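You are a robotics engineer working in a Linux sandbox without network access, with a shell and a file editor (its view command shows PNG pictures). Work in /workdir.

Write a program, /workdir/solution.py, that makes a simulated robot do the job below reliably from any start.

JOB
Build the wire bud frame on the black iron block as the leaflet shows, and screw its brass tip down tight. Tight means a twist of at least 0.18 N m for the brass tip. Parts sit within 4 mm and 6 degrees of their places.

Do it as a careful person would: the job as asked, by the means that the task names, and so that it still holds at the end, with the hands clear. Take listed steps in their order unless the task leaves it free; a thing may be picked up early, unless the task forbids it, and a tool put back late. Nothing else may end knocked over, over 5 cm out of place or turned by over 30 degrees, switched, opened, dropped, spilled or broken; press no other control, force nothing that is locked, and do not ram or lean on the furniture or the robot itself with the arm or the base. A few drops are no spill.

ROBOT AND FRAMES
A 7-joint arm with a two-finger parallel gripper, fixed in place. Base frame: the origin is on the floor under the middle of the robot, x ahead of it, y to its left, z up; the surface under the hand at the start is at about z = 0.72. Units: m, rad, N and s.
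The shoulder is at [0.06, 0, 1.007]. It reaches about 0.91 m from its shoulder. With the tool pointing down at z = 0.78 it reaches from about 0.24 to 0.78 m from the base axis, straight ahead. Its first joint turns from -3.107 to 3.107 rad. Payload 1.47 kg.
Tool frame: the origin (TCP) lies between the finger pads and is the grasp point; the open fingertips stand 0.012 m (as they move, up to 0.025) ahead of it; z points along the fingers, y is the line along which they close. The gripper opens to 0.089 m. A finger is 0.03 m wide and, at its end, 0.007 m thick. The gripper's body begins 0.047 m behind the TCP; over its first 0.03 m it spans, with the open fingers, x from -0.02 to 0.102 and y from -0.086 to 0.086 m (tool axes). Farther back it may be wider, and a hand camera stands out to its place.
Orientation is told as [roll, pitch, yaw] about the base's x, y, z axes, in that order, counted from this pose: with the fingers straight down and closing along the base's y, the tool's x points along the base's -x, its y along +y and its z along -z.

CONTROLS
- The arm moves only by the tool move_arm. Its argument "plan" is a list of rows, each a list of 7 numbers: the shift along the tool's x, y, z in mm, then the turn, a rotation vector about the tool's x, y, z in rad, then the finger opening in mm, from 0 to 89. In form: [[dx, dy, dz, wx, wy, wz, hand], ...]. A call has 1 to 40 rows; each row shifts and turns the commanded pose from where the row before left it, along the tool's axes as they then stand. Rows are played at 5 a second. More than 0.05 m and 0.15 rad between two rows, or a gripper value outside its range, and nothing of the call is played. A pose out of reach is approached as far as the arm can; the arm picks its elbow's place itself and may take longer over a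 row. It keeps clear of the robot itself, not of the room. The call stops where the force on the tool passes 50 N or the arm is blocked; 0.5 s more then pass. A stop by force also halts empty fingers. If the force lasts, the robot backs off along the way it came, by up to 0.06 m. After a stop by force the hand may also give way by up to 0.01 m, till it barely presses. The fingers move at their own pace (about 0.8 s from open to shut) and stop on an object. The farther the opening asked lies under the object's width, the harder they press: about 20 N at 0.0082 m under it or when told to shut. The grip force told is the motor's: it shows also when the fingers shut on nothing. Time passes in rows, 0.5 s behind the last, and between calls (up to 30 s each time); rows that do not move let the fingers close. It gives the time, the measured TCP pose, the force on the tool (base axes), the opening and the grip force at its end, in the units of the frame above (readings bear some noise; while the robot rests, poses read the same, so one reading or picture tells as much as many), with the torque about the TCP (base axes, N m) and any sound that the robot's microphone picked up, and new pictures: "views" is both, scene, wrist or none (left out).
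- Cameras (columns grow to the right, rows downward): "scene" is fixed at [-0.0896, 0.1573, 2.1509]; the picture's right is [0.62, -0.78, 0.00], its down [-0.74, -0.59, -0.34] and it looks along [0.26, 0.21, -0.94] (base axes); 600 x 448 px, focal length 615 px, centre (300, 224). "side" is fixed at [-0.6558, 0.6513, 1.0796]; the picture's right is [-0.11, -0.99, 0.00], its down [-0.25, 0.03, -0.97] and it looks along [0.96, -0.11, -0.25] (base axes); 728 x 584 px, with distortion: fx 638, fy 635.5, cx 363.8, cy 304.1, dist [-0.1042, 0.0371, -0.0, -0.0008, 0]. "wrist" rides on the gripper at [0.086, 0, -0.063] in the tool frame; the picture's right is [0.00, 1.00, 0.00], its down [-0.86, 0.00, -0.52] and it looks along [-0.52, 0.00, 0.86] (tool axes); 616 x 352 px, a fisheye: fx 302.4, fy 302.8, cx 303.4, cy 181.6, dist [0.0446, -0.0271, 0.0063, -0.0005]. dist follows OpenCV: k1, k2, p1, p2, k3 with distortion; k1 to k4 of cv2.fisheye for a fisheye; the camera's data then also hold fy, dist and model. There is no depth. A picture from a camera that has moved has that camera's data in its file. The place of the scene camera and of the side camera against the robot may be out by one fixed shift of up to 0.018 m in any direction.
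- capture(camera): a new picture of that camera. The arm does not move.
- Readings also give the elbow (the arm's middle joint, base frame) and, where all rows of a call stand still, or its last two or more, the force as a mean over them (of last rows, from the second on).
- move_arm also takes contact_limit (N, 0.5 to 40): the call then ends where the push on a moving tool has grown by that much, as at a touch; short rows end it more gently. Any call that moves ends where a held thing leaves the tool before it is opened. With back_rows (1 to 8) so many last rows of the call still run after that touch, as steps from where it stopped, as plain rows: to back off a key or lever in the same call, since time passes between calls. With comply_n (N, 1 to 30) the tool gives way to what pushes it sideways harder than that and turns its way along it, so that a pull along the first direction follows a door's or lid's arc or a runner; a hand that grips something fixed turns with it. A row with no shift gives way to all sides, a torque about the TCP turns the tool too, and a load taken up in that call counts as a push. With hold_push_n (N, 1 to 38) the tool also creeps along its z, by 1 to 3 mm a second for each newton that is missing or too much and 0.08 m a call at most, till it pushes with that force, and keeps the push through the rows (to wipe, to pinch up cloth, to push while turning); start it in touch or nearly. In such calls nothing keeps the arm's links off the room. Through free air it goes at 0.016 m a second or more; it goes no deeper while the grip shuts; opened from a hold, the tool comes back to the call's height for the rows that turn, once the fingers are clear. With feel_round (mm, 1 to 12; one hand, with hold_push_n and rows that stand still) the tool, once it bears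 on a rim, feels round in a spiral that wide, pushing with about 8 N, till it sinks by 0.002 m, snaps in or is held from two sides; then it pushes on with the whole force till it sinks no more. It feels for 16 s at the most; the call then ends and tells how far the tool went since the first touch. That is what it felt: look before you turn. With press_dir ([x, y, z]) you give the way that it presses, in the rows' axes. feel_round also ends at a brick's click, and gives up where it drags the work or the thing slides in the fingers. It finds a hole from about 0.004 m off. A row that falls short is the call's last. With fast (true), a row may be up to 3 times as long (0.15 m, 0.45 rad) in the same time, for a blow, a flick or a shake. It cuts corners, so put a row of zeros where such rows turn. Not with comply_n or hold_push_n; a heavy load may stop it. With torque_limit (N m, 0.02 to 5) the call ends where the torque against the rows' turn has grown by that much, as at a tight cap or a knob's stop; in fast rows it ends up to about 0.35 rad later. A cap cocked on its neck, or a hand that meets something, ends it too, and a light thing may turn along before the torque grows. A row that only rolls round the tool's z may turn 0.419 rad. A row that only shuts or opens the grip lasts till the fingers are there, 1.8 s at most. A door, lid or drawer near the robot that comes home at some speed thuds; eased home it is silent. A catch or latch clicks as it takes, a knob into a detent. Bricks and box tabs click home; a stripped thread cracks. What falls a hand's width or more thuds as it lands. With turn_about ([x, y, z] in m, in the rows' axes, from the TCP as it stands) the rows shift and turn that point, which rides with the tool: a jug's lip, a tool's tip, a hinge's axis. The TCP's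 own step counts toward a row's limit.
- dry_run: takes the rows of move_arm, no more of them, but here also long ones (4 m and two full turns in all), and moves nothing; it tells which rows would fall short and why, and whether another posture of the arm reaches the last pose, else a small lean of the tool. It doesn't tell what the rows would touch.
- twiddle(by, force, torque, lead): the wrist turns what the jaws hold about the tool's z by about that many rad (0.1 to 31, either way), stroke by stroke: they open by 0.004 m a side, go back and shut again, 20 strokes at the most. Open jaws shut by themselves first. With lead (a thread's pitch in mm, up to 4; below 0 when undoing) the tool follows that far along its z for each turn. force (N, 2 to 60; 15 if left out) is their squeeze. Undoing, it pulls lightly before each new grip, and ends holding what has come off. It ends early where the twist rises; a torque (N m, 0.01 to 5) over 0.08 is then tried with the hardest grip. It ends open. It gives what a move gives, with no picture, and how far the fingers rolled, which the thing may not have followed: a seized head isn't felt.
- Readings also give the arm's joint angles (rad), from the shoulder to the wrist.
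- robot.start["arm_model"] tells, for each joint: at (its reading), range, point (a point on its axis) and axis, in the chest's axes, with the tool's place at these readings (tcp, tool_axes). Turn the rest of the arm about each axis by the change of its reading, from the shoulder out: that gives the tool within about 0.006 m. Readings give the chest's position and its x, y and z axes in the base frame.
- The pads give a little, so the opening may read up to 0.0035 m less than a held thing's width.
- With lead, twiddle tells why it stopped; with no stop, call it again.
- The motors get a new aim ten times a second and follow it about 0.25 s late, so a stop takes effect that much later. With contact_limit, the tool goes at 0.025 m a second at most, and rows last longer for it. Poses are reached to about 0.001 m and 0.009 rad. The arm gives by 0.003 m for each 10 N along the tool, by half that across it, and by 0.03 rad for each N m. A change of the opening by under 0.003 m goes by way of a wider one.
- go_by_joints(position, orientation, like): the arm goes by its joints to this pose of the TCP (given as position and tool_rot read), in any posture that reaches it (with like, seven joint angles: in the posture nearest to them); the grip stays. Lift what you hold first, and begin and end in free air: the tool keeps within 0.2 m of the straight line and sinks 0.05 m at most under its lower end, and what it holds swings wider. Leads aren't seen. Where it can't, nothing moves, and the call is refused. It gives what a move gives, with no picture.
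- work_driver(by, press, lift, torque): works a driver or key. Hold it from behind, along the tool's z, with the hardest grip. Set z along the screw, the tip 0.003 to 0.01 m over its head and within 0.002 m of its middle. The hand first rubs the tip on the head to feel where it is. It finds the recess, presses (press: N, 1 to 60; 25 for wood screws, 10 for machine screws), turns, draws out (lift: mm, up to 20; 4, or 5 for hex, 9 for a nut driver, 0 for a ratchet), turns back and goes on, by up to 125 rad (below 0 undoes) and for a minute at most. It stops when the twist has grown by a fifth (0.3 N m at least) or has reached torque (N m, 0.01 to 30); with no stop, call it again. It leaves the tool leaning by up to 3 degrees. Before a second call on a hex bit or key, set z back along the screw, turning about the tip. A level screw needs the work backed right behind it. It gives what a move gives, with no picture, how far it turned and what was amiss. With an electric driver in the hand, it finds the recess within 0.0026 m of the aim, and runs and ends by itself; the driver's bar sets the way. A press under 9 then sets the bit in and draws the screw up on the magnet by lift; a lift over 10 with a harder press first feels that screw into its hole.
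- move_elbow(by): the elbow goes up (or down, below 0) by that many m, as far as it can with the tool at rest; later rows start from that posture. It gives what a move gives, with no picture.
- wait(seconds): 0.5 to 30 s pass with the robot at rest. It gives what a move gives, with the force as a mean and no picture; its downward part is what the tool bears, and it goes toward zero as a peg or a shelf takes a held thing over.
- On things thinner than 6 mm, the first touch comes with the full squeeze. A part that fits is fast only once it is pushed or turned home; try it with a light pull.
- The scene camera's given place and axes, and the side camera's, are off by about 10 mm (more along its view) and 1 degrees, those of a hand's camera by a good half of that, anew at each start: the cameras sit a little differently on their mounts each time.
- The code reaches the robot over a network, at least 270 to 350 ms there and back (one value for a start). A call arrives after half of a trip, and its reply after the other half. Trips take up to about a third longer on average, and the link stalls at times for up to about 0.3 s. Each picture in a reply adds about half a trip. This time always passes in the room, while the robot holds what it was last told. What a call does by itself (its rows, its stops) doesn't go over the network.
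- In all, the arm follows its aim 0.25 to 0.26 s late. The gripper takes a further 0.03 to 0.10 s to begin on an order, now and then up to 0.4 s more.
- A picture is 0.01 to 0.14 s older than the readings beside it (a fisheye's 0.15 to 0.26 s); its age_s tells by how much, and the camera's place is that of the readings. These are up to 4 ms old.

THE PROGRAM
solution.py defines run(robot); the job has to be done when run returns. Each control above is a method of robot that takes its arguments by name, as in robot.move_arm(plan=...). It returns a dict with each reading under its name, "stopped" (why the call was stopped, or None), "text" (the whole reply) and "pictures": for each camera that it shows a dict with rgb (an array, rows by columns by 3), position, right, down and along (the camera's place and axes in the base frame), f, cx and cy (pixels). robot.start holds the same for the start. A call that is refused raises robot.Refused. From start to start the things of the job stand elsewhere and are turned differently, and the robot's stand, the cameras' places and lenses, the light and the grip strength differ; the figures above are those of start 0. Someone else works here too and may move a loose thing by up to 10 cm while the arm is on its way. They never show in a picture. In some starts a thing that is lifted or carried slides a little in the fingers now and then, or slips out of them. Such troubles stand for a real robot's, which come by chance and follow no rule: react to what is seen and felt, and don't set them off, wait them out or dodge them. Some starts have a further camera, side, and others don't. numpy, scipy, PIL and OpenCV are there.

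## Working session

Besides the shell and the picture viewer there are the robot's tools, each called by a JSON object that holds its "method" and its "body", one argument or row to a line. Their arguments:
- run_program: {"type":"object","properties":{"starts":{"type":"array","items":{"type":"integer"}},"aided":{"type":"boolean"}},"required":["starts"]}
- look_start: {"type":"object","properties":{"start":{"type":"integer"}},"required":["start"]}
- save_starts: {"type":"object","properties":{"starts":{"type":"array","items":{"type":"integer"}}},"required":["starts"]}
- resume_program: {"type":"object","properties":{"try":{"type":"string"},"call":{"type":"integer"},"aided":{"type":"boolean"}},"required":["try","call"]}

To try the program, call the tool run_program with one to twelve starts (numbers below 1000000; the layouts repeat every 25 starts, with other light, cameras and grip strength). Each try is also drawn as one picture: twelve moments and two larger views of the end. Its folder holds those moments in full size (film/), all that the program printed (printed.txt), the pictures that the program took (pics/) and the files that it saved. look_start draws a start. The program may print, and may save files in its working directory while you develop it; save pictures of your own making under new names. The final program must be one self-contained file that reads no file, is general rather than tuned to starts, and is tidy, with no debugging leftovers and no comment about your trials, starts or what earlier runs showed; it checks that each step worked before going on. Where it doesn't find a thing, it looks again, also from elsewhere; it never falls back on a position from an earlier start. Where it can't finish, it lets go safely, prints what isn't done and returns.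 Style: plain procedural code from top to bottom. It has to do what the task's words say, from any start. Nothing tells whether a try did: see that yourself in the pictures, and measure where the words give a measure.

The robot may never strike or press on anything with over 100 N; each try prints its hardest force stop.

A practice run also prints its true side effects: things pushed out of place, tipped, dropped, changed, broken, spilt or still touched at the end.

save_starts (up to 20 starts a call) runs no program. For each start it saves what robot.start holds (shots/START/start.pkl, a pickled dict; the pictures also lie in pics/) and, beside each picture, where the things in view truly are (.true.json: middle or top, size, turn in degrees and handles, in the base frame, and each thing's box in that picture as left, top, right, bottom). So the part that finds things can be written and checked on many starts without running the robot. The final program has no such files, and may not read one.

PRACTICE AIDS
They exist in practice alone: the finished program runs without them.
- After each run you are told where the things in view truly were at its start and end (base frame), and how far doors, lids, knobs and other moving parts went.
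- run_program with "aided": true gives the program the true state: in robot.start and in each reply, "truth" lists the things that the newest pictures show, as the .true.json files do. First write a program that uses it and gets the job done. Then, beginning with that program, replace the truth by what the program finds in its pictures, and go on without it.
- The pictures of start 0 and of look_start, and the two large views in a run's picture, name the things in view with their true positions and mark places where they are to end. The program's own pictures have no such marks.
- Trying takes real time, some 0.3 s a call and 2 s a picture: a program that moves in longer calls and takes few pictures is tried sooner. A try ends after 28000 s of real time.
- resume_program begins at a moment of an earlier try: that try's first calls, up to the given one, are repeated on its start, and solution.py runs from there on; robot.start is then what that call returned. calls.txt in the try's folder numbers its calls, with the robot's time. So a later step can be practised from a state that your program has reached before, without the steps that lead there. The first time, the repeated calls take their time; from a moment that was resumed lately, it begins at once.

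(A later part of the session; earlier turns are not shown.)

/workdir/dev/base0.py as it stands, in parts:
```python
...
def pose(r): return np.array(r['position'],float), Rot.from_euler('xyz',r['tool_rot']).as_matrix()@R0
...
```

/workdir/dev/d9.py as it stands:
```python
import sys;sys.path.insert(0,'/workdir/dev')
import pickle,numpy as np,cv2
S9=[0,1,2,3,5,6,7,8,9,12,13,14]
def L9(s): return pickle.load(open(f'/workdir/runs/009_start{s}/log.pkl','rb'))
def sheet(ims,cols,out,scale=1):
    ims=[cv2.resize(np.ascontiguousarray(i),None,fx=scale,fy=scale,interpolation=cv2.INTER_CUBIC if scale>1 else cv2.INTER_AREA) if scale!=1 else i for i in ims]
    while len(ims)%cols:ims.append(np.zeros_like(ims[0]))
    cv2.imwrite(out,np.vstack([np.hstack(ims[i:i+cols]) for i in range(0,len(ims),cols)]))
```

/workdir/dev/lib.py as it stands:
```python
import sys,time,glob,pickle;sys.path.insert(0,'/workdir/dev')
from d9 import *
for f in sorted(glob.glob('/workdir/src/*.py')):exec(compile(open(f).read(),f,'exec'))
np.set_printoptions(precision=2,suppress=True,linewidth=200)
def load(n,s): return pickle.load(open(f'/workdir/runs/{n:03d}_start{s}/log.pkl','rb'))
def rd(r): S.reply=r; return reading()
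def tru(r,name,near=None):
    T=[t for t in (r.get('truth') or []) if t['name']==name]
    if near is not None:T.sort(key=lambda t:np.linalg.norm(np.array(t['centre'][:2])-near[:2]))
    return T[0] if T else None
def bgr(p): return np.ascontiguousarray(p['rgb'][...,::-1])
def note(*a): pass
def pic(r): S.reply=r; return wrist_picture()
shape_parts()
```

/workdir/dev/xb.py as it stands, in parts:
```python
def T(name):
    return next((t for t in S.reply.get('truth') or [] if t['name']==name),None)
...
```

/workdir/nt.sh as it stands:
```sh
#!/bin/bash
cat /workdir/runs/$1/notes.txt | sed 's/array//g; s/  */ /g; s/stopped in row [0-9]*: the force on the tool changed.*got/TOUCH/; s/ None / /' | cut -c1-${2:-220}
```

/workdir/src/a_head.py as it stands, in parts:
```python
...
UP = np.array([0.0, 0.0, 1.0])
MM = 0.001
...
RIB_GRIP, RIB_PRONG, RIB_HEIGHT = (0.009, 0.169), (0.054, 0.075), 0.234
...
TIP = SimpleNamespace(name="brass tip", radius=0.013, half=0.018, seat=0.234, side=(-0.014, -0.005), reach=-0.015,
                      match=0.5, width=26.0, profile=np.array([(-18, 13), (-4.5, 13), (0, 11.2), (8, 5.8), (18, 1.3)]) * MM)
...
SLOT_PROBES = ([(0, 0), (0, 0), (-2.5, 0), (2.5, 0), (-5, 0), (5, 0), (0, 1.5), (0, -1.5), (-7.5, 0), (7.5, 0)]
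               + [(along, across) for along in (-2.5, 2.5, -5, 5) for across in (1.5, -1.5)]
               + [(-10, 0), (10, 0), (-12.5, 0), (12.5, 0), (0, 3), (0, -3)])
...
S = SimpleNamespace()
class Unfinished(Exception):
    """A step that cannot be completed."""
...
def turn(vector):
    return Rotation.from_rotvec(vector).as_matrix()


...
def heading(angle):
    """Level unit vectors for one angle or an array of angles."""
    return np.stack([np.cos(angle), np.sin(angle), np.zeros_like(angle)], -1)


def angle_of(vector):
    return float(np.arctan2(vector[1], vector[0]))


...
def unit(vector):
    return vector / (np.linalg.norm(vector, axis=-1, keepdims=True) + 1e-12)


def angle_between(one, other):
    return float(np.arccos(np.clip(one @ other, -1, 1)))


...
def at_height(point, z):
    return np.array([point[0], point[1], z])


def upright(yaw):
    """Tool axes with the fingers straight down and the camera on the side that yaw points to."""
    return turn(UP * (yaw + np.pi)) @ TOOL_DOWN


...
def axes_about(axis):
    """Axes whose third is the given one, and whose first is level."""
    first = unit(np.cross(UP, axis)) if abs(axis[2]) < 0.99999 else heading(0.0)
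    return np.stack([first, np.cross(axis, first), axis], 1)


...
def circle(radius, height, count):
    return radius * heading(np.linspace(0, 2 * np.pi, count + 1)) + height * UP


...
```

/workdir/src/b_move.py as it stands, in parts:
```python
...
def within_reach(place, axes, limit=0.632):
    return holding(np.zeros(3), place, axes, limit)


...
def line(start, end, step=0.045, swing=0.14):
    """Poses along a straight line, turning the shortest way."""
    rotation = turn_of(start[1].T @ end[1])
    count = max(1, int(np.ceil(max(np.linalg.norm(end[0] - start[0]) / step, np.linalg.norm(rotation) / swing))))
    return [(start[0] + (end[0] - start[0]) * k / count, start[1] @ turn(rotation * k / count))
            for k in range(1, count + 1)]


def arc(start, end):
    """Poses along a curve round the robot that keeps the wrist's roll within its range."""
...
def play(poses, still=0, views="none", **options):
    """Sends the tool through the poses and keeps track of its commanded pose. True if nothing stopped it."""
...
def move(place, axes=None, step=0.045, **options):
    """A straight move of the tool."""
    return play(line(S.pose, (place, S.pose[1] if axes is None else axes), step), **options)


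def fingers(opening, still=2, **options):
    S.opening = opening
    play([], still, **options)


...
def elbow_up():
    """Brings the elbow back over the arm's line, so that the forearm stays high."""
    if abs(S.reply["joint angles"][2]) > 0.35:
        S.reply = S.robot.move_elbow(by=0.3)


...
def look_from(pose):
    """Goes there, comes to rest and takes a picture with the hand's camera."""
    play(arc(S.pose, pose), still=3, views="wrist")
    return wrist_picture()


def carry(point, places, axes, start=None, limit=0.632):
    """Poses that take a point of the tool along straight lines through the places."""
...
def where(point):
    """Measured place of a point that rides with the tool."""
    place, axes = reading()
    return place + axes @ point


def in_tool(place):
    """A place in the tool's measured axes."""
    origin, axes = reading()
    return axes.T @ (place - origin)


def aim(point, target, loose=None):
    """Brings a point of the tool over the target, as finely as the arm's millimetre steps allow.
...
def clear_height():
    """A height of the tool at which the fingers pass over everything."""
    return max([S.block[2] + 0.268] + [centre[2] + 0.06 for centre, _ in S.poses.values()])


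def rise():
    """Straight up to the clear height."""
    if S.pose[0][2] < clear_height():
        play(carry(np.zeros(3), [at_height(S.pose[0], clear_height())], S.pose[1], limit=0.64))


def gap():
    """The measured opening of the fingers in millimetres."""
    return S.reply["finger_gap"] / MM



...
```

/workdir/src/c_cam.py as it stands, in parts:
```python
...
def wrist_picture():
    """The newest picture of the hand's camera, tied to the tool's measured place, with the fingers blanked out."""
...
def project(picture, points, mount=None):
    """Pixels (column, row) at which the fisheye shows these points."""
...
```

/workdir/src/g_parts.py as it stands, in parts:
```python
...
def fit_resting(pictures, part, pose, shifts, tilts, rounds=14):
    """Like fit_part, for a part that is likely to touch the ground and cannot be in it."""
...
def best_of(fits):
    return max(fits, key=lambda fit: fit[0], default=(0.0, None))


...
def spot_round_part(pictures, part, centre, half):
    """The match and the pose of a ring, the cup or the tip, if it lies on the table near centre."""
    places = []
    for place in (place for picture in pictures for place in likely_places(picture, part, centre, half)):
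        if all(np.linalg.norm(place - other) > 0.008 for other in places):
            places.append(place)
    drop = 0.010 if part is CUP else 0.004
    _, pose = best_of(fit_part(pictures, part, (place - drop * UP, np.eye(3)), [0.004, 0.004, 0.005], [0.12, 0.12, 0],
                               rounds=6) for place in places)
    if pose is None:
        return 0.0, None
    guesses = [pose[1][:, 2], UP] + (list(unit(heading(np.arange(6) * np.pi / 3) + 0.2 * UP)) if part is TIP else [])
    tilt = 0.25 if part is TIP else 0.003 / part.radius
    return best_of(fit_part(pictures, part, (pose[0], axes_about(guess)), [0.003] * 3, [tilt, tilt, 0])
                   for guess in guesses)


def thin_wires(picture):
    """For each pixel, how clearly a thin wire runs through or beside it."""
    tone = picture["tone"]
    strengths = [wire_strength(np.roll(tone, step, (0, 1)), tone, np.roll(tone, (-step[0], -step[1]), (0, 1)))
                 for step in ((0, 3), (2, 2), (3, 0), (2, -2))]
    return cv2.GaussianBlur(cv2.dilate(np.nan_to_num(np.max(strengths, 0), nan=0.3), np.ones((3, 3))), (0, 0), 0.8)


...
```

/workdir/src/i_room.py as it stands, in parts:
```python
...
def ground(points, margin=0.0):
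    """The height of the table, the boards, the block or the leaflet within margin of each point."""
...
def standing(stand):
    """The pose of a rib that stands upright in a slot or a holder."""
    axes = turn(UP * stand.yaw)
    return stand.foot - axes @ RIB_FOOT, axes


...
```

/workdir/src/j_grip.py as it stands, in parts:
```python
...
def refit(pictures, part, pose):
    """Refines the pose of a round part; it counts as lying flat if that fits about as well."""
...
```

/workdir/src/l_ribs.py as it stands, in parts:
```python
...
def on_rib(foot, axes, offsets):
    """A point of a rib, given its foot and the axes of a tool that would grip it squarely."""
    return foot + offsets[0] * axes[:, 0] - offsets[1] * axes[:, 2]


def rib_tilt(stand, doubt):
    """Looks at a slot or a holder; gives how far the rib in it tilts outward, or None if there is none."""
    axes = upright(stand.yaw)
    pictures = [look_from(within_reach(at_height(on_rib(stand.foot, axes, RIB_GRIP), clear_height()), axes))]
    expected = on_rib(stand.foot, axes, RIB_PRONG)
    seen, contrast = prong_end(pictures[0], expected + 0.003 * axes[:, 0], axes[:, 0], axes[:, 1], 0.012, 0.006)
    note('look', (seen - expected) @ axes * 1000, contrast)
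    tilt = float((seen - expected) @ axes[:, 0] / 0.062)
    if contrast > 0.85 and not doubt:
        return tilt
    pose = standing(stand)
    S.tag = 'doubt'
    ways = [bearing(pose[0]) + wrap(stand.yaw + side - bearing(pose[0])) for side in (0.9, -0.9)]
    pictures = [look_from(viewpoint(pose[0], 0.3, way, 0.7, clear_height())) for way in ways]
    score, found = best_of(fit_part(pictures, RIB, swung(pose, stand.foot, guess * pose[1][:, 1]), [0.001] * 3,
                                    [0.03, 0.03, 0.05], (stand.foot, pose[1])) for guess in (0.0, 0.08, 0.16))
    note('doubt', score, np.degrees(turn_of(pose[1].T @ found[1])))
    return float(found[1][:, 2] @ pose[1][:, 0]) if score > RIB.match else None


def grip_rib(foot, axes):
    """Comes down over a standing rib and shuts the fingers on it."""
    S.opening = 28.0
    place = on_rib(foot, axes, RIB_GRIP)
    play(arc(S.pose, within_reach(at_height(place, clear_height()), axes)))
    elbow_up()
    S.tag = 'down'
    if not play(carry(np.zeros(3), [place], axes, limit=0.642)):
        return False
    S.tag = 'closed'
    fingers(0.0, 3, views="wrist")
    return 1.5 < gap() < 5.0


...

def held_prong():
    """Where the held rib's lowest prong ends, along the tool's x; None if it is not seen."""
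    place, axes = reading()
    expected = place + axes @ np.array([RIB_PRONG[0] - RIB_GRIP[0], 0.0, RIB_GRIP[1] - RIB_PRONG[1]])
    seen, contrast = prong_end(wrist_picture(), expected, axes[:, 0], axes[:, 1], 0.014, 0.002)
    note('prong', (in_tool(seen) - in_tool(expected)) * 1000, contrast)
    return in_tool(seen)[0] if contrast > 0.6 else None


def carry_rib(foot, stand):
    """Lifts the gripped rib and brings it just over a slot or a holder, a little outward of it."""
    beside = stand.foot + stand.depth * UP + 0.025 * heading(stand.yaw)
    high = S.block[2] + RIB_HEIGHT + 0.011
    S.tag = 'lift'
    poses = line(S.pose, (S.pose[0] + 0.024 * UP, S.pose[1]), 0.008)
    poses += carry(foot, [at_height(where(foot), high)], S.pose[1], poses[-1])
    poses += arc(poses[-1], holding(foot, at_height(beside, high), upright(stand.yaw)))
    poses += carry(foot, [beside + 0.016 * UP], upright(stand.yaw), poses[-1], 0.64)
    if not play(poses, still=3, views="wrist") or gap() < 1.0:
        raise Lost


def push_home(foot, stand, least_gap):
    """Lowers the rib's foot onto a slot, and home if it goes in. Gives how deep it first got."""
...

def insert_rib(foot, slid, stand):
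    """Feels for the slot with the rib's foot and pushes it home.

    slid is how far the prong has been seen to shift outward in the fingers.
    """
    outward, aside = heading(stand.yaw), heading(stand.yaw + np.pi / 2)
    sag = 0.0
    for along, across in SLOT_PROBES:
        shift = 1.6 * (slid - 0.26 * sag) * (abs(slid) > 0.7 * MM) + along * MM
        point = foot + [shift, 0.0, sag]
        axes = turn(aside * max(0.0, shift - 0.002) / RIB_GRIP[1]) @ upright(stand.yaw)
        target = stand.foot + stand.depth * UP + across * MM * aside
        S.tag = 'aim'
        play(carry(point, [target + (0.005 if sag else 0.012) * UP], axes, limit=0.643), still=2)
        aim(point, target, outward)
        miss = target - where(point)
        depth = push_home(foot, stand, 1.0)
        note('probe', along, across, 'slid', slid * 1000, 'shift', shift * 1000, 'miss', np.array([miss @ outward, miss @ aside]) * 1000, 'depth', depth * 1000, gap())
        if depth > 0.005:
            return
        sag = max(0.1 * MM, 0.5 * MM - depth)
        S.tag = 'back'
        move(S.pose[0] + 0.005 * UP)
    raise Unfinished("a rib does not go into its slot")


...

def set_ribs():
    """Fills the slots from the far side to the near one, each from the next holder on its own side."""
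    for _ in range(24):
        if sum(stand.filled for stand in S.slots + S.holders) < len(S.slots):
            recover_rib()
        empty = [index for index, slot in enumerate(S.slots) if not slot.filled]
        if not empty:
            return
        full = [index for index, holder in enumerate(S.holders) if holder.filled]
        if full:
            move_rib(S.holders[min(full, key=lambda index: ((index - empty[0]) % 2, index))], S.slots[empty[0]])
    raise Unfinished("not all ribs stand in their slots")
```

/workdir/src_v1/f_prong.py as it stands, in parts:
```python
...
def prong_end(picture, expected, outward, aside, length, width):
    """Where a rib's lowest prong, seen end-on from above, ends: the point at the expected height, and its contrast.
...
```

```bash
cd /workdir && ./nt.sh 019_start13 150 | tail -32 | head -22; echo; ./nt.sh 019_start18 150 | grep -n -B3 -A26 'depth -2[0-9]' | head -48; cat dev/u5.py
```

```text
[55|141] prong [ 0.21 -0.29 -0. ] 1.133
[56|149] prong [-0.97 0.36 -0. ] 1.037
[58|153] probe 0 0 slid -1.173 shift -1.877 miss [ 0.31 -0.01] depth 24.263 2.600
[61|158] look [0.19 1.03 0. ] 1.041
[62|162] look [ 0.71 -1.9 0. ] 1.084
[65|168] prong [1.62 0.91 0. ] 1.151
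[66|176] prong [ 3.22 -0.41 -0. ] 1.090
[72|184] probe 0 0 slid 1.607 shift 2.572 miss [-1.46 -1.36] depth -15.590 2.800
[77|190] probe 0 0 slid 1.607 shift -4.122 miss [-0.53 -0.43] depth -16.375 2.800
[82|196] probe -2.500 0 slid 1.607 shift -6.948 miss [-0.41 0.26] depth -16.375 2.800
[86|201] probe 2.500 0 slid 1.607 shift -1.948 miss [ 0.69 -0.1 ] depth -15.975 2.800
[91|208] probe -5 0 slid 1.607 shift -9.282 miss [-0.47 0.24] depth -16.975 2.800
[95|213] probe 5 0 slid 1.607 shift 0.302 miss [-0.16 0.32] depth -15.675 2.800
[99|218] probe 0 1.500 slid 1.607 shift -4.157 miss [-0.79 -0.13] depth -16.078 2.800
[103|223] probe 0 -1.500 slid 1.607 shift -4.325 miss [-0.53 -0.33] depth -16.275 2.800
[107|228] probe -7.500 0 slid 1.607 shift -11.907 miss [-0.05 0.02] depth -17.275 2.800
[111|234] probe 7.500 0 slid 1.607 shift 2.677 miss [0.54 0.41] depth -15.090 2.800
[115|239] probe -2.500 1.500 slid 1.607 shift -6.414 miss [-0.03 -0.25] depth -16.178 2.800
[120|245] probe -2.500 -1.500 slid 1.607 shift -6.867 miss [-0.39 -0.14] depth -15.875 2.800
[124|250] probe 2.500 1.500 slid 1.607 shift -1.740 miss [-0.71 -0.31] depth -15.778 2.800
[130|258] probe 2.500 -1.500 slid 1.607 shift -1.700 miss [-0.06 -0.41] depth -15.575 2.800
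[135|264] probe -5 1.500 slid 1.607 shift -9.116 miss [-0.43 -0.17] depth -16.390 2.800

exec(open('dev/lib.py').read())
import os
for d in sorted(glob.glob('runs/01[1279]_*')):
  if not os.path.exists(d+'/log.pkl'):continue
  L=pickle.load(open(d+'/log.pkl','rb'));n=0
  for i,r in enumerate(L):
    if r['tag']=='closed' and r.get('pictures'): c=r
    if r['tag']=='lift' and r.get('pictures') and not r['stopped']:
        n+=1;o=[]
        for q in (c,r):
            pl,ax=rd(q);t=tru(q,'wire rib',pl)
            if t is None:break
            o.append((ax.T@(np.array(t['centre'])-pl)*1000,t['tilt'],np.degrees(ax[2,0]),q['finger_gap']*1000))
        if len(o)==2 and np.linalg.norm(o[1][0]-o[0][0])>3.0:print(d[5:],i,'move',o[1][0]-o[0][0],'tilt',o[0][1],o[1][1],'tool %.1f %.1f'%(o[0][2],o[1][2]),'gap %.1f'%o[1][3])
    if 'left the tool' in (r['stopped'] or ''): print(d[5:],i,'LEFT',r['tag'],r['stopped'][:20],np.array(r['position'])*1000,'%.1f'%(r['time_s']-L[i-1]['time_s']))
  print(d[5:],'carries',n,end='; ')
```

```bash
cd /workdir && cat > dev/s1.py <<'E'
exec(open('dev/lib.py').read())
L=load(int(sys.argv[1]),int(sys.argv[2]))
for i in range(int(sys.argv[3]),int(sys.argv[4])):
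    r=L[i]
    if not r.get('pictures'):
        pl,ax=rd(r);print(i,r['tag'],pl*1000,np.array(r['wrist_force']),(r['stopped'] or '')[:30],'tool tilt %.1f'%np.degrees(ax[2,0]));continue
    pl,ax=rd(r);t=tru(r,'wire rib',pl-0.06*UP)
    print(i,r['tag'],pl*1000,'in tool',ax.T@(np.array(t['centre'])-pl)*1000,'tilt',t['tilt'],'tool tilt %.1f'%np.degrees(ax[2,0]),r['finger_gap']*1000)
E
python3 dev/s1.py 19 13 63 80; python3 - <<'E'
exec(open('/workdir/dev/lib.py').read())
L=load(19,13)
print([ (i,r['tag']) for i,r in enumerate(L) if r.get('pictures')][-8:], len(L))
print(L[65]['truth'][0].keys())
E
./nt.sh 019_start18 150 | grep probe | tail -12; ./nt.sh 019_start18 150 | tail -4
```

```text
63 down [644.5 245.6 898.7] [-0.2  0.6 -0.2]  tool tilt -0.1
64 closed [644.8 245.8 898.8] in tool [ 4.2  -0.43 52.8 ] tilt 0 tool tilt 0.0 2.8
65 lift [698.1  72.1 938.1] in tool [ 2.76 -0.6  71.1 ] tilt 2 tool tilt 0.1 2.8
66 aim [699.1  46.  936. ] [-0.5  1.4 10.4]  tool tilt 0.1
67 aim [698.2  45.8 936. ] [ 3.2  5.1 10.1]  tool tilt 0.0
68 aim [694.9  44.9 936. ] [-0.2  5.6  8.4]  tool tilt 0.2
69 aim [695.2  44.7 936. ] [-3.   7.7  9.8]  tool tilt 0.2
70 aim [695.4  44.5 935.8] [-5.6  9.7 10.4]  tool tilt 0.2
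71 push [695.4  44.5 935.4] [-2.8  1.1  0.9] stopped in row 1: the force on tool tilt 0.1
72 back [696.1  44.3 940.2] [-0.6 -0.1 -1.1]  tool tilt 0.2
73 aim [696.3  58.1 940.8] [-0.1 -0.6 -0.3]  tool tilt 0.2
74 aim [697.   49.8 941.7] [-1.2  0.1 -0.1]  tool tilt 0.2
75 aim [695.9  50.2 941.3] [-0.1  0.1 -0.2]  tool tilt 0.2
76 push [696.2  50.4 936.2] [ 0.9 -0.7 -0.3] stopped in row 1: the force on tool tilt 0.2
77 back [695.8  49.8 941.1] [ 0.5 -0.6 -0.7]  tool tilt 0.2
78 aim [698.5  52.4 940.7] [-0.4  0.4  0.3]  tool tilt 0.2
79 aim [697.6  52.6 940.6] [-0.3  0.1 -0.7]  tool tilt 0.2
[(50, 'over'), (51, 'over'), (54, 'closed'), (55, 'lift'), (60, 'over'), (61, 'over'), (64, 'closed'), (65, 'lift')] 175
dict_keys(['name', 'centre', 'size', 'yaw', 'tilt', 'foot_top_z'])
[136|316] probe 7.500 0 slid 7.251 shift 17.670 miss [ 0.28 -0.38] depth -3.915 2.800
[139|320] probe -2.500 1.500 slid 7.251 shift 7.265 miss [ 0.66 -0.24] depth -3.490 2.800
[143|325] probe -2.500 -1.500 slid 7.251 shift 7.441 miss [0.22 0.25] depth -2.792 2.800
[146|329] probe 2.500 1.500 slid 7.251 shift 12.732 miss [0.57 0.1 ] depth -3.161 2.800
[150|335] probe 2.500 -1.500 slid 7.251 shift 12.578 miss [-1.09 0.33] depth -3.261 2.800
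[153|339] probe -5 1.500 slid 7.251 shift 5.037 miss [-0.11 -0.13] depth -3.381 2.800
[157|344] probe -5 -1.500 slid 7.251 shift 4.987 miss [ 0.12 -0.43] depth -3.381 2.800
[161|350] probe 5 1.500 slid 7.251 shift 14.987 miss [-0.27 -0.17] depth -3.604 2.800
[167|358] probe 5 -1.500 slid 7.251 shift 14.894 miss [-0.53 -0.49] depth -3.405 2.800
[173|366] probe -10 0 slid 7.251 shift -0.023 miss [-0.28 0.46] depth -2.630 2.800
[176|370] probe 10 0 slid 7.251 shift 20.299 miss [0.79 0.2 ] depth -4.017 2.800
[179|375] probe -12.500 0 slid 7.251 shift -2.778 miss [ 0.13 -0.5 ] depth 23.078 2.800
[179|375] probe -12.500 0 slid 7.251 shift -2.778 miss [ 0.13 -0.5 ] depth 23.078 2.800
[182|380] look [-2.19 0.42 0. ] 0.836
[184|391] doubt 0.298 [-0.07 0.56 0.8 ]
[184|391] UNFINISHED a rib has fallen
```

```bash
cd /workdir && ./nt.sh 019_start18 150 | grep -B3 -A1 'probe 0 0 slid 7.2' | head -8; python3 dev/s1.py 19 18 96 106;python3 dev/s1.py 19 18 178 184; sed -i 's/^def sheet/def sheet/' dev/d9.py; grep -n "def " dev/d9.py dev/d*.py | grep sheet | head -2; python3 - <<'E'
exec(open('/workdir/dev/lib.py').read())
L=load(19,18)
ims=[bgr(L[i]['pictures']['wrist']) for i in (181,182,183)]
L=load(19,21);ims+=[bgr(r['pictures']['wrist']) for r in L[-3:]]
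sheet(ims,3,'v/a.png')
E
```

```text
[94|250] look [ 0.97 -1.66 0. ] 1.104
[97|255] prong [0.67 0.99 0. ] 1.156
[98|264] prong [7.92 1.44 0. ] 1.087
[104|272] probe 0 0 slid 7.251 shift 11.601 miss [-2.51 -0.7 ] depth -3.963 2.800
[108|277] probe 0 0 slid 7.251 shift 9.745 miss [-0.05 0.32] depth -2.909 2.800
[111|282] probe -2.500 0 slid 7.251 shift 7.683 miss [0.6 0.47] depth -2.980 2.800
96 closed [506.7 296.2 897.4] in tool [ 3.61 -0.44 51.4 ] tilt 0 tool tilt -0.0 2.5
97 lift [332.9 416.7 945.5] in tool [ 4.12  1.2  79.43] tilt 1 tool tilt -1.0 2.5
98 aim [335.1 437.9 927.5] [-0.7  0.  12.9]  tool tilt -3.0
99 aim [336.6 438.6 927.3] [-2.  -7.2 15.7]  tool tilt -2.7
100 aim [337.1 439.3 926.6] [ -1.  -11.3  14.4]  tool tilt -2.3
101 aim [337.  440.5 925.4] [ -0.8 -13.1  15.4]  tool tilt -2.0
102 aim [337.4 441.9 924.1] [  1.  -12.9  11.8]  tool tilt -1.7
103 push [337.  444.1 922. ] [ 0.4 -0.7 -0.2] stopped in row 1: the force on tool tilt -1.8
104 back [338.4 443.7 927.7] [-0.8 -1.  -0.4]  tool tilt -1.8
105 aim [335.9 441.2 928.5] [-0.7 -0.5 -0.8]  tool tilt -2.7
178 push [335.  435.1 895.3] [ 0.   0.3 -0.2] stopped in row 1: the force on tool tilt -0.1
179 open [335.1 435.  895.3] [ 0.9  0.7 -0.4]  tool tilt -0.1
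180 open [ 333.9  434.3 1018. ] [0.8 1.1 0.1]  tool tilt -0.1
181 over [ 334.2  437.3 1018.2] in tool [ 22.66  -0.14 178.16] tilt 15 tool tilt -0.1 16.2
182 doubt [ 421.7  350.7 1017.4] in tool [-101.01  -35.49  174.38] tilt 0 tool tilt 0.1 16.2
183 doubt [ 232.2  369.6 1016.5] in tool [-100.11   36.39  173.92] tilt 0 tool tilt -0.1 16.2
dev/d9.py:5:def sheet(ims,cols,out,scale=1):
dev/d9.py:5:def sheet(ims,cols,out,scale=1):
```

View /workdir/v/a.png

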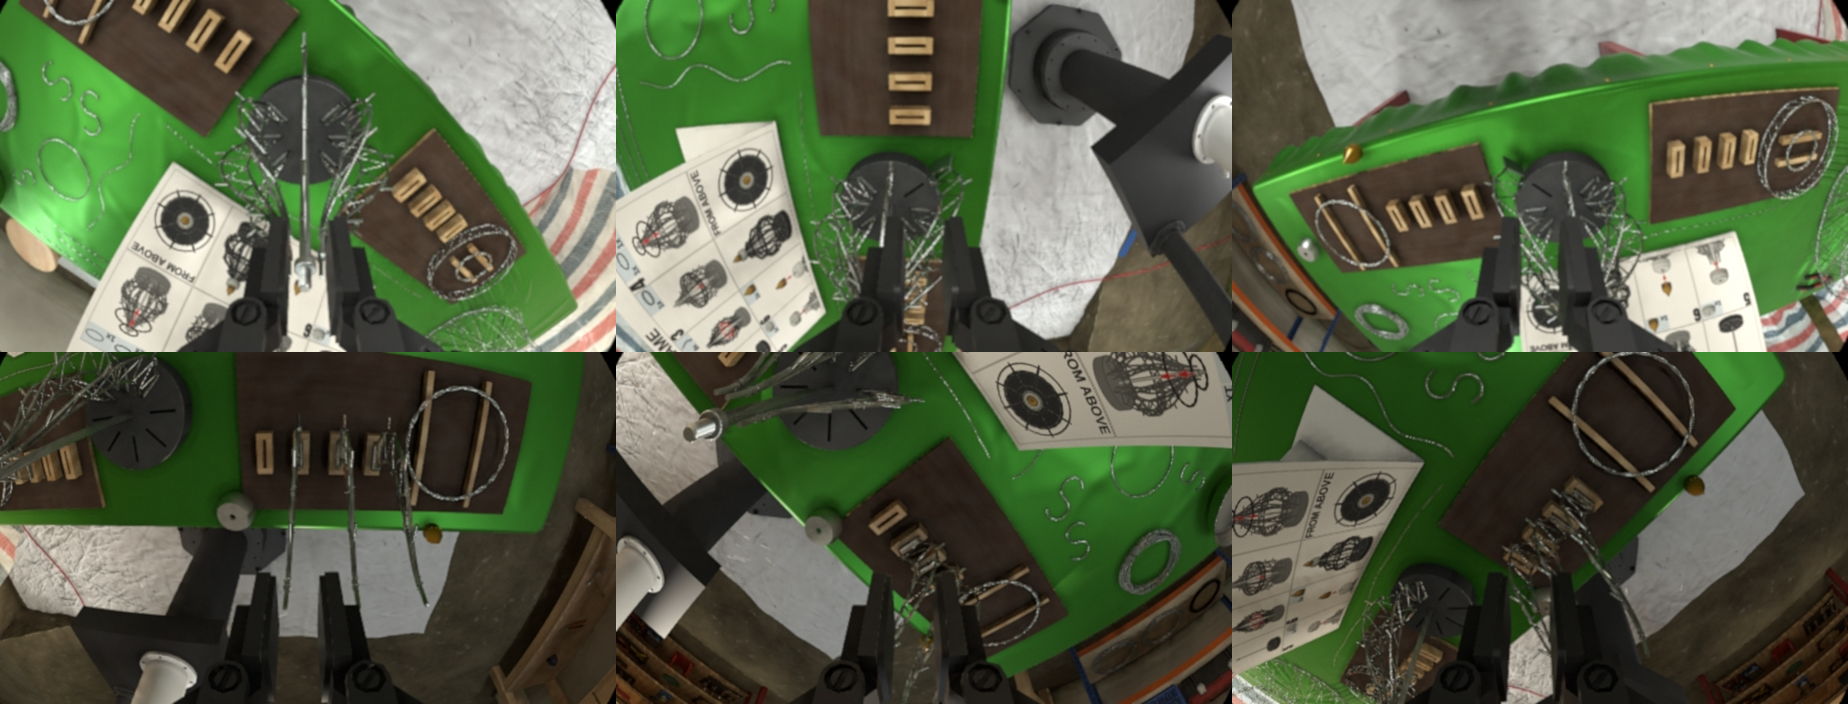

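```bash
cd /workdir && cat dev/x9.py; cat > dev/s2.py <<'E'
exec(open('dev/lib.py').read())
import os
n=0;rows=[]
for d in sorted(glob.glob('runs/019_*')):
  L=pickle.load(open(d+'/log.pkl','rb'))
  for i,r in enumerate(L):
    if r['tag'] in('over','closed') and r.get('pictures'):
        vars(S).update(r['state']);p=pic(r);pl,ax=rd(r)
        st=min(S.slots+S.holders,key=lambda s:np.linalg.norm((s.foot-pl)[:2]+0.009*heading(s.yaw)[:2]))
        axes=upright(st.yaw);ex=on_rib(st.foot,axes,RIB_PRONG)
        seen,con=prong_end(p,ex+0.008*axes[:,0],axes[:,0],axes[:,1],0.017,0.006)
        t=tru(r,'wire rib',standing(st)[0]);e=(seen-ex)@axes*1000
        rows.append((r['tag']=='closed',con,e[0],t['tilt']))
        if con<0.9 or abs(e[0])>2.6 or t['tilt']>2:print(d[5:],i,r['tag'],'%.2f'%con,e[:2],t['tilt'])
R=np.array(rows)
for k in(0,1):print((R[:,0]==k).sum(),np.percentile(R[R[:,0]==k,1],[0,5,50]))
E
python3 dev/s2.py
```

```text
_gc=grip_choices
def grip_choices(part,centre,axis):
    if part is not LARGE_HOOP:
        yield from _gc(part,centre,axis);return
    first = unit(np.cross(axis, UP if axis[2] < 0.999 else heading(table_yaw())))
    for angle in np.arange(36) * np.pi / 18:
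        closing = turn(axis * angle) @ first
        square = np.stack([np.cross(closing, -axis), closing, -axis], 1)
        for side in (-1,1):
            yield centre + side * part.radius * closing, square @ turn([side * S.outward, 0, 0]), 0.0, 1+side * closing @ heading(bearing(centre))
def run(robot):
    begin(robot); find_small_parts_()
    H='large twisted hoop'
    for S.outward in (0.0,0.25,0.12,-0.12,0.0,0.4):
        held=pick(LARGE_HOOP)
        try:
            held=lift(LARGE_HOOP,held,S.block);tn('EXP %.2f lift'%S.outward,H)
            a=S.pose
            for k in range(2):
                b=holding(held[0],at_height(S.block,1.03),turn(UP*0.8)@a[1])
                play(arc(S.pose,b)+arc(b,a),still=3,views='wrist');tn('EXP shake',H)
            held=see_held(LARGE_HOOP,held)
            put_back_ring(LARGE_HOOP,held)
        except Lost:
            note('EXP LOST');S.poses[LARGE_HOOP.name] = where(held[0]), np.eye(3)
    for n in range(4):
        held=pick(TIP);held=lift(TIP,held,S.block)
        if angle_between(held[1][:, 2], -UP) < .05:break
        put_down(TIP,held)
    yaw=bearing(S.block)-np.pi/2+1.5
    for rep in range(3):
        held=bring(TIP,held,S.block+0.257*UP,levelled(held,yaw))
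        held=onto_stud(TIP,held,yaw,0.009)
        tn('EXP start','brass tip')
        for k in range(5):
            poses=[swung(S.pose,S.block,-UP*0.14*j) for j in range(1,5)]
            play(poses,hold_push_n=4.0,views='wrist');S.pose=reading()
            tn('EXP turned','brass tip')
            move(S.pose[0]+0.004*UP,step=MM,contact_limit=4.0,views='wrist')
            tn('EXP pulled','brass tip')
            touch_down(0.008,3.0)
        play([swung(S.pose,S.block,UP*0.14*j) for j in range(1,24)],views='wrist')
        move(S.pose[0]+0.02*UP,step=2*MM,contact_limit=5.0,views='wrist');tn('EXP off','brass tip')
        if S.reply['stopped']:break
def find_small_parts_():
    for part in (CUP, TIP): find_part(part)
019_start1 80 over 1.11 [ 0.56 -1.61] 3
019_start12 17 over 0.07 [-4.37  5.15] 2
019_start18 80 over 1.11 [ 0.69 -2.14] 3
019_start18 181 over 0.97 [17.66 -2.26] 15
019_start21 43 over 0.72 [-10.23  -0.8 ] 2
019_start6 99 over 1.17 [ 0.08 -2.1 ] 3
019_start6 113 over 1.10 [ 0.05 -2.02] 3
019_start8 77 over 1.20 [ 0.3 -2.7] 3
019_start8 88 over 1.10 [-0.09 -2.55] 3
98 [0.07 0.96 1.08]
49 [1.09 1.11 1.15]
```

```bash
cd /workdir && python3 - <<'E'
import re
s=open('src/l_ribs.py').read()
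a=s.index('def rib_tilt');b=s.index('def grip_rib')
s=s[:a]+'''def rib_tilt(stand):
    """How far the newest picture shows the rib in a slot or a holder to tilt outward; None if it shows none."""
    axes = upright(stand.yaw)
    expected = on_rib(stand.foot, axes, RIB_PRONG)
    seen, contrast = prong_end(wrist_picture(), expected + 0.008 * axes[:, 0], axes[:, 0], axes[:, 1], 0.017, 0.006)
    note('look', (seen - expected) @ axes * 1000, contrast)
    return float((seen - expected) @ axes[:, 0] / 0.064) if contrast > 0.85 else None


'''+s[b:]
a=s.index('def grip_rib');b=s.index('def held_prong')
s=s[:a]+'''def rib_grip(stand, tilt=0.0):
    """The tool pose that grips the rib in a slot or a holder."""
    axes = turn(heading(stand.yaw + np.pi / 2) * tilt) @ upright(stand.yaw)
    return within_reach(on_rib(stand.foot, axes, RIB_GRIP), axes, 0.642)


def grip_rib(stand, tilt=0.0):
    """Comes down over a standing rib and shuts the fingers on it. True if they hold it."""
    S.opening = 28.0
    place, axes = rib_grip(stand, tilt)
    play(arc(S.pose, within_reach(at_height(place, clear_height()), axes)))
    elbow_up()
    S.tag = 'down'
    if not play(carry(np.zeros(3), [place], axes, limit=0.642)):
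        return False
    S.tag = 'closed'
    fingers(0.0, 3, views="wrist")
    return 1.5 < gap() < 5.0


def let_go_of_rib():
    fingers(16.0, 2)
    rise()


def stands_upright(stand):
    """Checks by eye, and in doubt by touch, that a rib stands in a slot or a holder; rights it if it is wedged."""
    missed = False
    for _ in range(5):
        S.tag = 'over'
        look_from(within_reach(at_height(rib_grip(stand)[0], clear_height()), upright(stand.yaw)))
        tilt = None if missed else rib_tilt(stand)
        stand.filled = True
        if tilt is not None and abs(tilt) < 0.045:
            return True
        missed = not grip_rib(stand, tilt or 0.0)
        felt = 0.0 if missed else rib_tilt(stand) or 0.0
        if abs(felt) >= 0.045:
            S.tag = 'right'
            play(line(S.pose, rib_grip(stand, (tilt or 0.0) - felt), 0.006))
        let_go_of_rib()
        if abs(felt) < 0.045 and not (missed and tilt):
            stand.filled = not missed
            return stand.filled
    raise Unfinished("a rib does not stand upright")


'''+s[b:]
s=s.replace("[beside + 0.016 * UP]","[beside + 0.040 * UP]")
a=s.index('def insert_rib');b=s.index('def set_ribs')
s=s[:a]+'''def insert_rib(foot, before, stand):
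    """Feels for the slot with the rib's foot and pushes it home. True if it went in.

    before is where the prong was seen when the rib was gripped; the rib may have slid in the fingers since.
    """
    outward, aside = heading(stand.yaw), heading(stand.yaw + np.pi / 2)
    sag, slid, height = 0.0, 0.0, 0.040
    for along, across in SLOT_PROBES:
        now = held_prong()
        slid = slid if before is None or now is None else now - before
        shift = 1.6 * (slid - 0.26 * sag) * (abs(slid) > 0.7 * MM) + along * MM
        point = foot + [shift, 0.0, sag]
        axes = turn(aside * max(0.0, shift - 0.002) / RIB_GRIP[1]) @ upright(stand.yaw)
        target = stand.foot + stand.depth * UP + across * MM * aside
        S.tag = 'aim'
        way = [target + height * UP] + [target + 0.010 * UP] * (height > 0.010)
        if play(carry(point, way, axes, limit=0.643), still=2, contact_limit=3.0):
            aim(point, target, outward)
        miss = target - where(point)
        depth = push_home(foot, stand, 1.0)
        note('probe', along, across, 'slid', slid * 1000, 'shift', shift * 1000, 'miss', np.array([miss @ outward, miss @ aside]) * 1000, 'depth', depth * 1000, gap())
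        if depth > 0.005:
            return True
        sag, height = max(0.0, 0.5 * MM - depth), 0.005
        S.tag = 'back'
        move(S.pose[0] + height * UP, still=2, views="wrist")
    return False


def move_rib(source, target):
    """Takes the rib from one slot or holder to another. Where it falls on the way, that is noted."""
    for _ in range(3):
        if not stands_upright(source):
            return
        S.fallen = source.foot
        if grip_rib(source):
            foot, before = in_tool(source.foot) * [1, 0, 1], held_prong()
            try:
                carry_rib(foot, target)
                if not insert_rib(foot, before, target):
                    raise Unfinished("a rib does not go into its slot")
            except Lost:
                note('LOST', S.reply['text'].splitlines()[-1][:50], S.reply['position'], [(t['centre'], t['tilt']) for t in S.reply.get('truth') or [] if t['name'] == 'wire rib' and t['tilt'] > 2])
                S.fallen = where(foot)
            else:
                S.tag = 'open'
                source.filled, S.fallen = False, target.foot
                let_go_of_rib()
                stands_upright(target)
                return
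        let_go_of_rib()
    source.filled = False


'''+s[b:]
open('src/l_ribs.py','w').write(s)
E
cat > dev/s3.py <<'E'
exec(open('dev/lib.py').read())
L=load(19,6)
for i,r in enumerate(L):
    t=tru(r,'brass tip')
    if r['tag'] in('shut','release','putdown') and t and i>180:
        pl,ax=rd(r);print(i,r['tag'],pl*1000,np.array(t['centre'])*1000,t['tilt'],t['yaw'],'z',ax[:,2],'g%.1f'%gap())
E
python3 dev/s3.py; ./nt.sh 019_start6 170 | grep -A60 -m1 'plan brass' | grep -v refit | head -50
```

```text
189 release [449.1 354.6 892.2] [731. 315. 733.] 89 139.0 z [ 0.34  0.21 -0.91] g18.6
190 release [445.4 349.8 920.7] [731. 315. 733.] 89 139.0 z [ 0.34  0.21 -0.91] g18.6
191 release [ 446.8  351.5 1020.1] [731. 315. 733.] 89 139.0 z [ 0.34  0.21 -0.92] g18.6
202 shut [222.4 647.1 757.6] [731. 315. 733.] 89 139.0 z [-0.13  0.46 -0.88] g77.1
208 release [519.7 397.2 928.6] [731. 315. 733.] 89 139.0 z [-0.3   0.42 -0.86] g88.9
209 release [524.5 392.9 956.2] [731. 315. 733.] 89 139.0 z [-0.3   0.42 -0.86] g88.9
210 release [ 525.7  393.9 1016.8] [731. 315. 733.] 89 139.0 z [-0.3   0.42 -0.86] g88.9
220 shut [462.7 254.4 744.8] [731. 315. 733.] 89 139.0 z [ 0. -0. -1.] g50.0
233 release [522.7 396.3 968.1] [731. 315. 733.] 89 139.0 z [-0.   -0.01 -1.  ] g62.0
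234 release [522.2 397.  998.9] [731. 315. 733.] 89 139.0 z [-0.   -0.01 -1.  ] g62.0
235 release [ 521.4  396.2 1020.2] [731. 315. 733.] 89 139.0 z [-0.   -0.01 -1.  ] g62.0
246 shut [724.6 310.  751.7] [730. 315. 733.] 89 140.0 z [ 0.24  0.28 -0.93] g25.7
249 putdown [404.6 564.4 761.2] [400. 563. 741.] 97 -82.0 z [-0.22 -0.06 -0.97] g25.7
250 release [404.9 564.5 760.1] [398. 563. 740.] 108 -93.0 z [-0.22 -0.06 -0.97] g37.5
251 release [407.1 563.1 790.1] [398. 563. 740.] 108 -93.0 z [-0.22 -0.06 -0.97] g37.5
252 release [ 407.6  565.3 1018.5] [398. 563. 740.] 108 -93.0 z [-0.12  0.09 -0.99] g37.5
261 shut [401.5 564.6 761. ] [396. 565. 740.] 108 -92.0 z [ 0.24  0.26 -0.93] g30.3
262 shut [401.5 564.6 761. ] [395. 566. 740.] 108 -94.0 z [ 0.24  0.26 -0.93] g47.9
263 shut [ 400.2  561.4 1016.9] [395. 566. 740.] 108 -94.0 z [ 0.24  0.26 -0.94] g47.9
275 shut [407.  567.8 760.4] [400. 568. 740.] 117 -113.0 z [-0.15  0.13 -0.98] g32.7
276 shut [406.4 568.6 758.4] [401. 568. 740.] 108 -106.0 z [-0.15  0.13 -0.98] g47.5
277 shut [ 403.3  567.7 1019. ] [401. 568. 740.] 108 -106.0 z [-0.15  0.13 -0.98] g47.5
286 shut [407.8 566.3 762.3] [403. 567. 740.] 108 -98.0 z [ 0.26  0.16 -0.95] g30.2
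287 shut [407.8 566.3 762.3] [403. 567. 740.] 108 -97.0 z [ 0.26  0.16 -0.95] g48.6
288 shut [ 404.8  566.3 1017.3] [403. 567. 740.] 108 -97.0 z [ 0.26  0.16 -0.95] g48.6
296 shut [398.5 566.4 761.2] [403. 567. 740.] 108 -98.0 z [ 0.36  0.05 -0.93] g25.3
299 putdown [686.1 259.1 764.3] [682. 257. 743.] 86 -56.0 z [-0.02 -0.01 -1.  ] g25.3
300 release [686.1 259.1 764.3] [682. 257. 742.] 89 -58.0 z [-0.02 -0.01 -1.  ] g37.5
301 release [687.  260.2 794.8] [682. 257. 742.] 89 -58.0 z [-0.02 -0.01 -1.  ] g37.5
302 release [ 689.   259.9 1016.5] [682. 257. 742.] 89 -58.0 z [ 0.05  0.02 -1.  ] g37.5
313 shut [675.3 255.7 757.6] [681. 259. 742.] 89 -62.0 z [ 0.32  0.17 -0.93] g25.8
316 putdown [301.  467.9 753.9] [309. 482. 747.] 0 -165.0 z [ 0.47  0.8  -0.36] g25.8
317 release [301.  467.9 753.9] [309. 482. 747.] 0 -165.0 z [ 0.47  0.8  -0.36] g37.4
318 release [292.9 452.8 779.4] [309. 482. 747.] 0 -165.0 z [ 0.47  0.8  -0.36] g37.4
319 release [ 292.   456.5 1014.9] [309. 482. 747.] 0 -165.0 z [ 0.47  0.8  -0.36] g37.4
329 shut [308.9 480.  760.7] [310. 481. 747.] 0 -165.0 z [-0.07 -0.07 -0.99] g25.8
332 putdown [400.6 558.5 762.1] [402. 560. 747.] 0 -165.0 z [-0.07 -0.07 -1.  ] g25.8
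333 release [400.6 558.5 762.1] [402. 560. 747.] 0 -165.0 z [-0.07 -0.07 -1.  ] g38.5
334 release [400.3 560.4 789.4] [402. 560. 747.] 0 -165.0 z [-0.07 -0.07 -1.  ] g38.5
335 release [ 397.2  559.3 1017.5] [402. 560. 747.] 0 -165.0 z [-0.03 -0.   -1.  ] g38.5
344 shut [402.1 562.2 756.2] [403. 562. 747.] 0 -165.0 z [-0. -0. -1.] g26.0
360 release [518.2 399.7 994.1] [518. 400. 984.] 0 -124.0 z [-0.01 -0.01 -1.  ] g38.1
361 release [ 517.9  400.3 1024.3] [518. 400. 984.] 0 -124.0 z [-0.01 -0.01 -1.  ] g38.1
362 release [ 518.8  401.  1044. ] [518. 400. 984.] 0 -124.0 z [-0.01 -0.01 -1.  ] g38.1
[240|647] plan brass tip cost 19.046 18.709 gap [2.5] lean 1.800 0.346 roll 0.445
[243|658] hover brass tip 0.796 [731.28 314.01 734.76] [0.63 0.76 0.14]
[243|658] plan brass tip cost 18.854 18.706 gap [2.5] lean 1.800 0.374 roll 0.447
[244|662] hover brass tip 0.824 [731.56 314.01 734.82] [0.65 0.75 0.15]
[244|662] plan brass tip cost 18.842 18.704 gap [2.5] lean 1.800 0.378 roll 0.426
[247|669] shut 25.700 [ 0.1 -0.1 0.4] [-1.48 2.34 0.73]
[248|673] held brass tip 0.757 0.757 moved [-0.66 0.82 1.25] [-0. -0.06 0.01] 25.700
[248|673] setting brass tip 210.317 [518.31 399.81 984.3 ] roll 0.000
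[248|673] setting brass tip 2.294 [399.87 560.35 742.3 ] roll 2.378
[249|681] held brass tip 0.690 0.690 moved [ 0.77 0.38 -1.03] [ 0. 0. -0.] 25.700
[250|683] putdown 1.801 [-0.63 3.84 0.91]
[255|698] stereo brass tip 0.597 [399.24 564.19 740.3 ] [401.86 558.73 748.86] [-0.4 -0.54 0.74]
[255|698] plan brass tip cost 1.565 0.735 gap [2.97] lean 0.000 0.715 roll -0.126
[258|711] hover brass tip 0.549 [402.18 560.59 750.1 ] [-0.25 -0.33 0.91]
[258|711] plan brass tip cost 0.910 0.735 gap [3.01] lean 0.000 0.425 roll -0.099
[259|716] hover brass tip 0.453 [402.62 561.41 750.43] [-0.24 -0.26 0.94]
[259|716] plan brass tip cost 0.844 0.735 gap [3.57] lean 0.000 0.361 roll -0.185
[262|723] shut 30.300 [ 1. 0.3 -0.1] [-2.04 2.17 0.05]
[266|735] stereo brass tip 0.617 [402.62 561.41 740.3 ] [404.35 567.52 752.94] [ 0.1 -0.05 0.99]
[266|735] plan brass tip cost 1.405 0.780 gap [2.5] lean 0.000 0.222 roll -1.184
[269|745] hover brass tip 0.372 [405.05 568.27 750.03] [ 0.18 -0.16 0.97]
[269|745] plan brass tip cost 2.312 0.735 gap [2.99] lean 0.000 0.240 roll 1.224
[273|758] hover brass tip 0.361 [404.55 568.5 750.14] [ 0.15 -0.13 0.98]
[273|758] plan brass tip cost 1.028 0.635 gap [2.57] lean 0.000 0.196 roll 1.237
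[276|765] shut 32.700 [ 0. -0.4 2.7] [1.06 0.48 1.08]
[280|777] stereo brass tip 0.609 [404.55 568.5 740.3 ] [406.56 564.27 750.42] [-0.22 -0.29 0.93]
[280|777] plan brass tip cost 1.527 0.735 gap [3.49] lean 0.000 0.372 roll -0.090
[283|789] hover brass tip 0.505 [406.72 564.49 750.46] [-0.23 -0.26 0.94]
[283|789] plan brass tip cost 0.825 0.735 gap [3.62] lean 0.000 0.356 roll -0.168
[284|794] hover brass tip 0.394 [406.76 565.48 750.65] [-0.26 -0.16 0.95]
[284|794] plan brass tip cost 0.905 0.735 gap [3.02] lean 0.000 0.307 roll -0.301
[287|801] shut 30.200 [ 0. 0.5 -0.3] [-0.1 -0.89 1.25]
[291|814] stereo brass tip 0.600 [406.76 565.48 740.3 ] [403.47 566.76 743.93] [-0.98 -0.09 -0.17]
[291|814] plan brass tip cost 18.116 17.469 gap [2.5] lean -1.600 0.242 roll -0.865
[293|825] hover brass tip 0.753 [402.51 565.89 739.1 ] [-0.93 -0.18 -0.31]
[293|825] plan brass tip cost 17.826 17.547 gap [2.5] lean -1.600 0.290 roll -0.836
[294|828] hover brass tip 0.573 [402.57 566.12 739.79] [-0.91 -0.13 -0.39]
[294|828] plan brass tip cost 17.578 17.263 gap [2.5] lean -1.600 0.369 roll -0.891
[297|836] shut 25.300 [0.9 0. 0.1] [-0.96 0.72 1.27]
[298|840] held brass tip 0.625 0.625 moved [-1.96 0.92 4.02] [-0. -0.4 -0. ] 25.300
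[298|840] setting brass tip 945.856 [518.31 399.81 984.3 ] roll -0.000
[298|840] setting brass tip 0.367 [685. 260.23 742.3 ] roll 0.129
[299|846] held brass tip 0.513 0.513 moved [-0.03 0.47 -0.69] [-0. -0.08 -0. ] 25.300
[300|848] putdown -1.592 [-3.98 -5.51 -2.59]
[305|862] stereo brass tip 0.683 [681.03 254.72 740.3 ] [682.58 255.69 744.13] [-0.85 -0.52 0.12]
[305|862] plan brass tip cost 18.329 12.714 gap [0.3] lean 1.200 0.370 roll -3.057
```

```bash
cd /workdir && python3 - <<'E'
s=open('src/g_parts.py').read()
a=s.index("    guesses = [pose[1][:, 2], UP]");b=s.index("def thin_wires")
s=s[:a]+'''    tilt = 0.25 if part is TIP else 0.003 / part.radius
    guesses = [pose, (pose[0], np.eye(3))]
    if part is TIP:
        lying = at_height(pose[0], ground(pose[0]) + TIP.radius)
        guesses += [(lying, axes_about(unit(aside - 0.15 * UP))) for aside in circle(1.0, 0.0, 8)[1:]]
    return best_of(fit_resting(pictures, part, guess, [0.003] * 3, [tilt, tilt, 0]) for guess in guesses)


'''+s[b:]
open('src/g_parts.py','w').write(s)
E
cat > dev/s4.py <<'E'
exec(open('dev/lib.py').read())
import warnings;warnings.simplefilter('ignore')
for d in sorted(glob.glob('runs/019_*'))[int(sys.argv[1])::2]:
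  L=pickle.load(open(d+'/log.pkl','rb'))
  for i,r in enumerate(L[:-1]):
    if r['tag']=='stereo' and r.get('pictures') and L[i+1]['tag']=='stereo' and L[i+1].get('pictures'):
        vars(S).update(r['state'])
        if 'brass tip' in S.poses:continue
        t=tru(r,'brass tip')
        if not t:continue
        ps=[pic(r),pic(L[i+1])];c=np.array(t['centre'])
        if np.linalg.norm(project(ps[0],c[None,None])[0,0]-[303,150])>110:continue
        t0=time.time();sc,pose=spot_round_part(ps,TIP,c,0.06)
        if pose is None:print(d,i,'none');continue
        p2=refit(ps,TIP,pose)
        print(d[5:],i,'%.2f'%sc,(pose[0]-c)*1000,(p2[0]-c)*1000,'tilt',t['tilt'],round(np.degrees(angle_between(p2[1][:,2],UP))),'az',round(np.degrees(angle_of(p2[1][:,2]))),t['yaw'],'%.0fs'%(time.time()-t0))
E
python3 dev/s4.py 0 & python3 dev/s4.py 1; wait
```

```text
019_start14 126 0.89 [-1.44  0.97  1.36] [-0.34 -0.34 -0.35] tilt 0 0 az 0 -93.0 6s
019_start14 129 0.89 [-0.62  0.83  0.96] [ 0.06 -0.59 -0.42] tilt 0 0 az 0 -93.0 6s
019_start14 130 0.48 [-0.35 -0.29 -5.01] [ 1.03  0.23 -1.01] tilt 0 0 az 0 -93.0 6s
019_start14 231 0.91 [-1.03  1.31  1.09] [-0.23 -0.12 -0.47] tilt 0 0 az 0 -93.0 5s
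019_start14 242 0.90 [-0.08 -0.    0.54] [ 0.11 -1.   -0.73] tilt 0 0 az 0 -99.0 4s
019_start14 257 0.74 [ 0.65  0.44 -1.41] [ 0.52  0.23 -1.04] tilt 0 0 az 0 -99.0 5s
019_start14 282 0.27 [ 26.56  15.99 -37.76] [ 25.69  16.03 -38.09] tilt 108 102 az -174 17.0 6s
runs/019_start14 288 none
runs/019_start14 291 none
runs/019_start14 307 none
runs/019_start14 310 none
019_start8 106 0.89 [-0.15  0.43 -0.31] [-0.22  0.65 -0.19] tilt 0 0 az 0 109.0 6s
019_start8 107 0.42 [ 0.31  0.2  -4.67] [-0.38  0.52 -0.15] tilt 0 0 az 0 109.0 7s
019_start1 112 0.78 [-1.58 -1.28  0.98] [-0.2  -0.5  -0.13] tilt 0 0 az 0 -162.0 6s
019_start1 113 0.40 [-1.48  0.26 -4.95] [-0.77 -0.09 -0.33] tilt 0 0 az 0 -162.0 6s
019_start1 195 0.83 [-0.3  -0.47  0.44] [-0.27 -0.07 -0.23] tilt 0 0 az 0 -162.0 6s
019_start1 210 0.74 [-0.23 -0.35  0.66] [-0.39 -0.29 -0.1 ] tilt 0 0 az 0 -166.0 5s
019_start6 146 0.82 [-0.27 -1.47  1.65] [-0.25 -1.4   1.71] tilt 89 82 az 50 139.0 6s
019_start6 238 0.84 [-0.12 -1.25  1.21] [-0.07 -1.15  1.34] tilt 89 83 az 50 139.0 6s
019_start6 253 0.74 [-0.39 -0.62 -0.99] [-0.65 -0.61 -1.1 ] tilt 108 109 az -167 -93.0 6s
019_start6 264 0.74 [ 0.14 -0.85 -0.77] [-0.11 -0.94 -0.89] tilt 108 112 az -160 -94.0 6s
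019_start6 278 0.75 [ 0.81 -0.99 -0.29] [ 0.47 -0.91 -0.85] tilt 108 109 az -179 -106.0 7s
019_start6 289 0.71 [-0.1  -0.71 -0.65] [-0.1  -0.72 -0.63] tilt 108 105 az -171 -97.0 7s
019_start6 303 0.72 [ 0.79  0.56 -1.14] [ 0.71  0.55 -1.17] tilt 89 92 az -152 -58.0 6s
019_start6 320 0.77 [ 1.04  0.86 -0.12] [0.71 0.48 0.08] tilt 0 0 az 0 -165.0 8s
019_start6 336 0.73 [-0.5  -0.78 -0.59] [-0.33 -0.57  0.17] tilt 0 0 az 0 -165.0 8s
```

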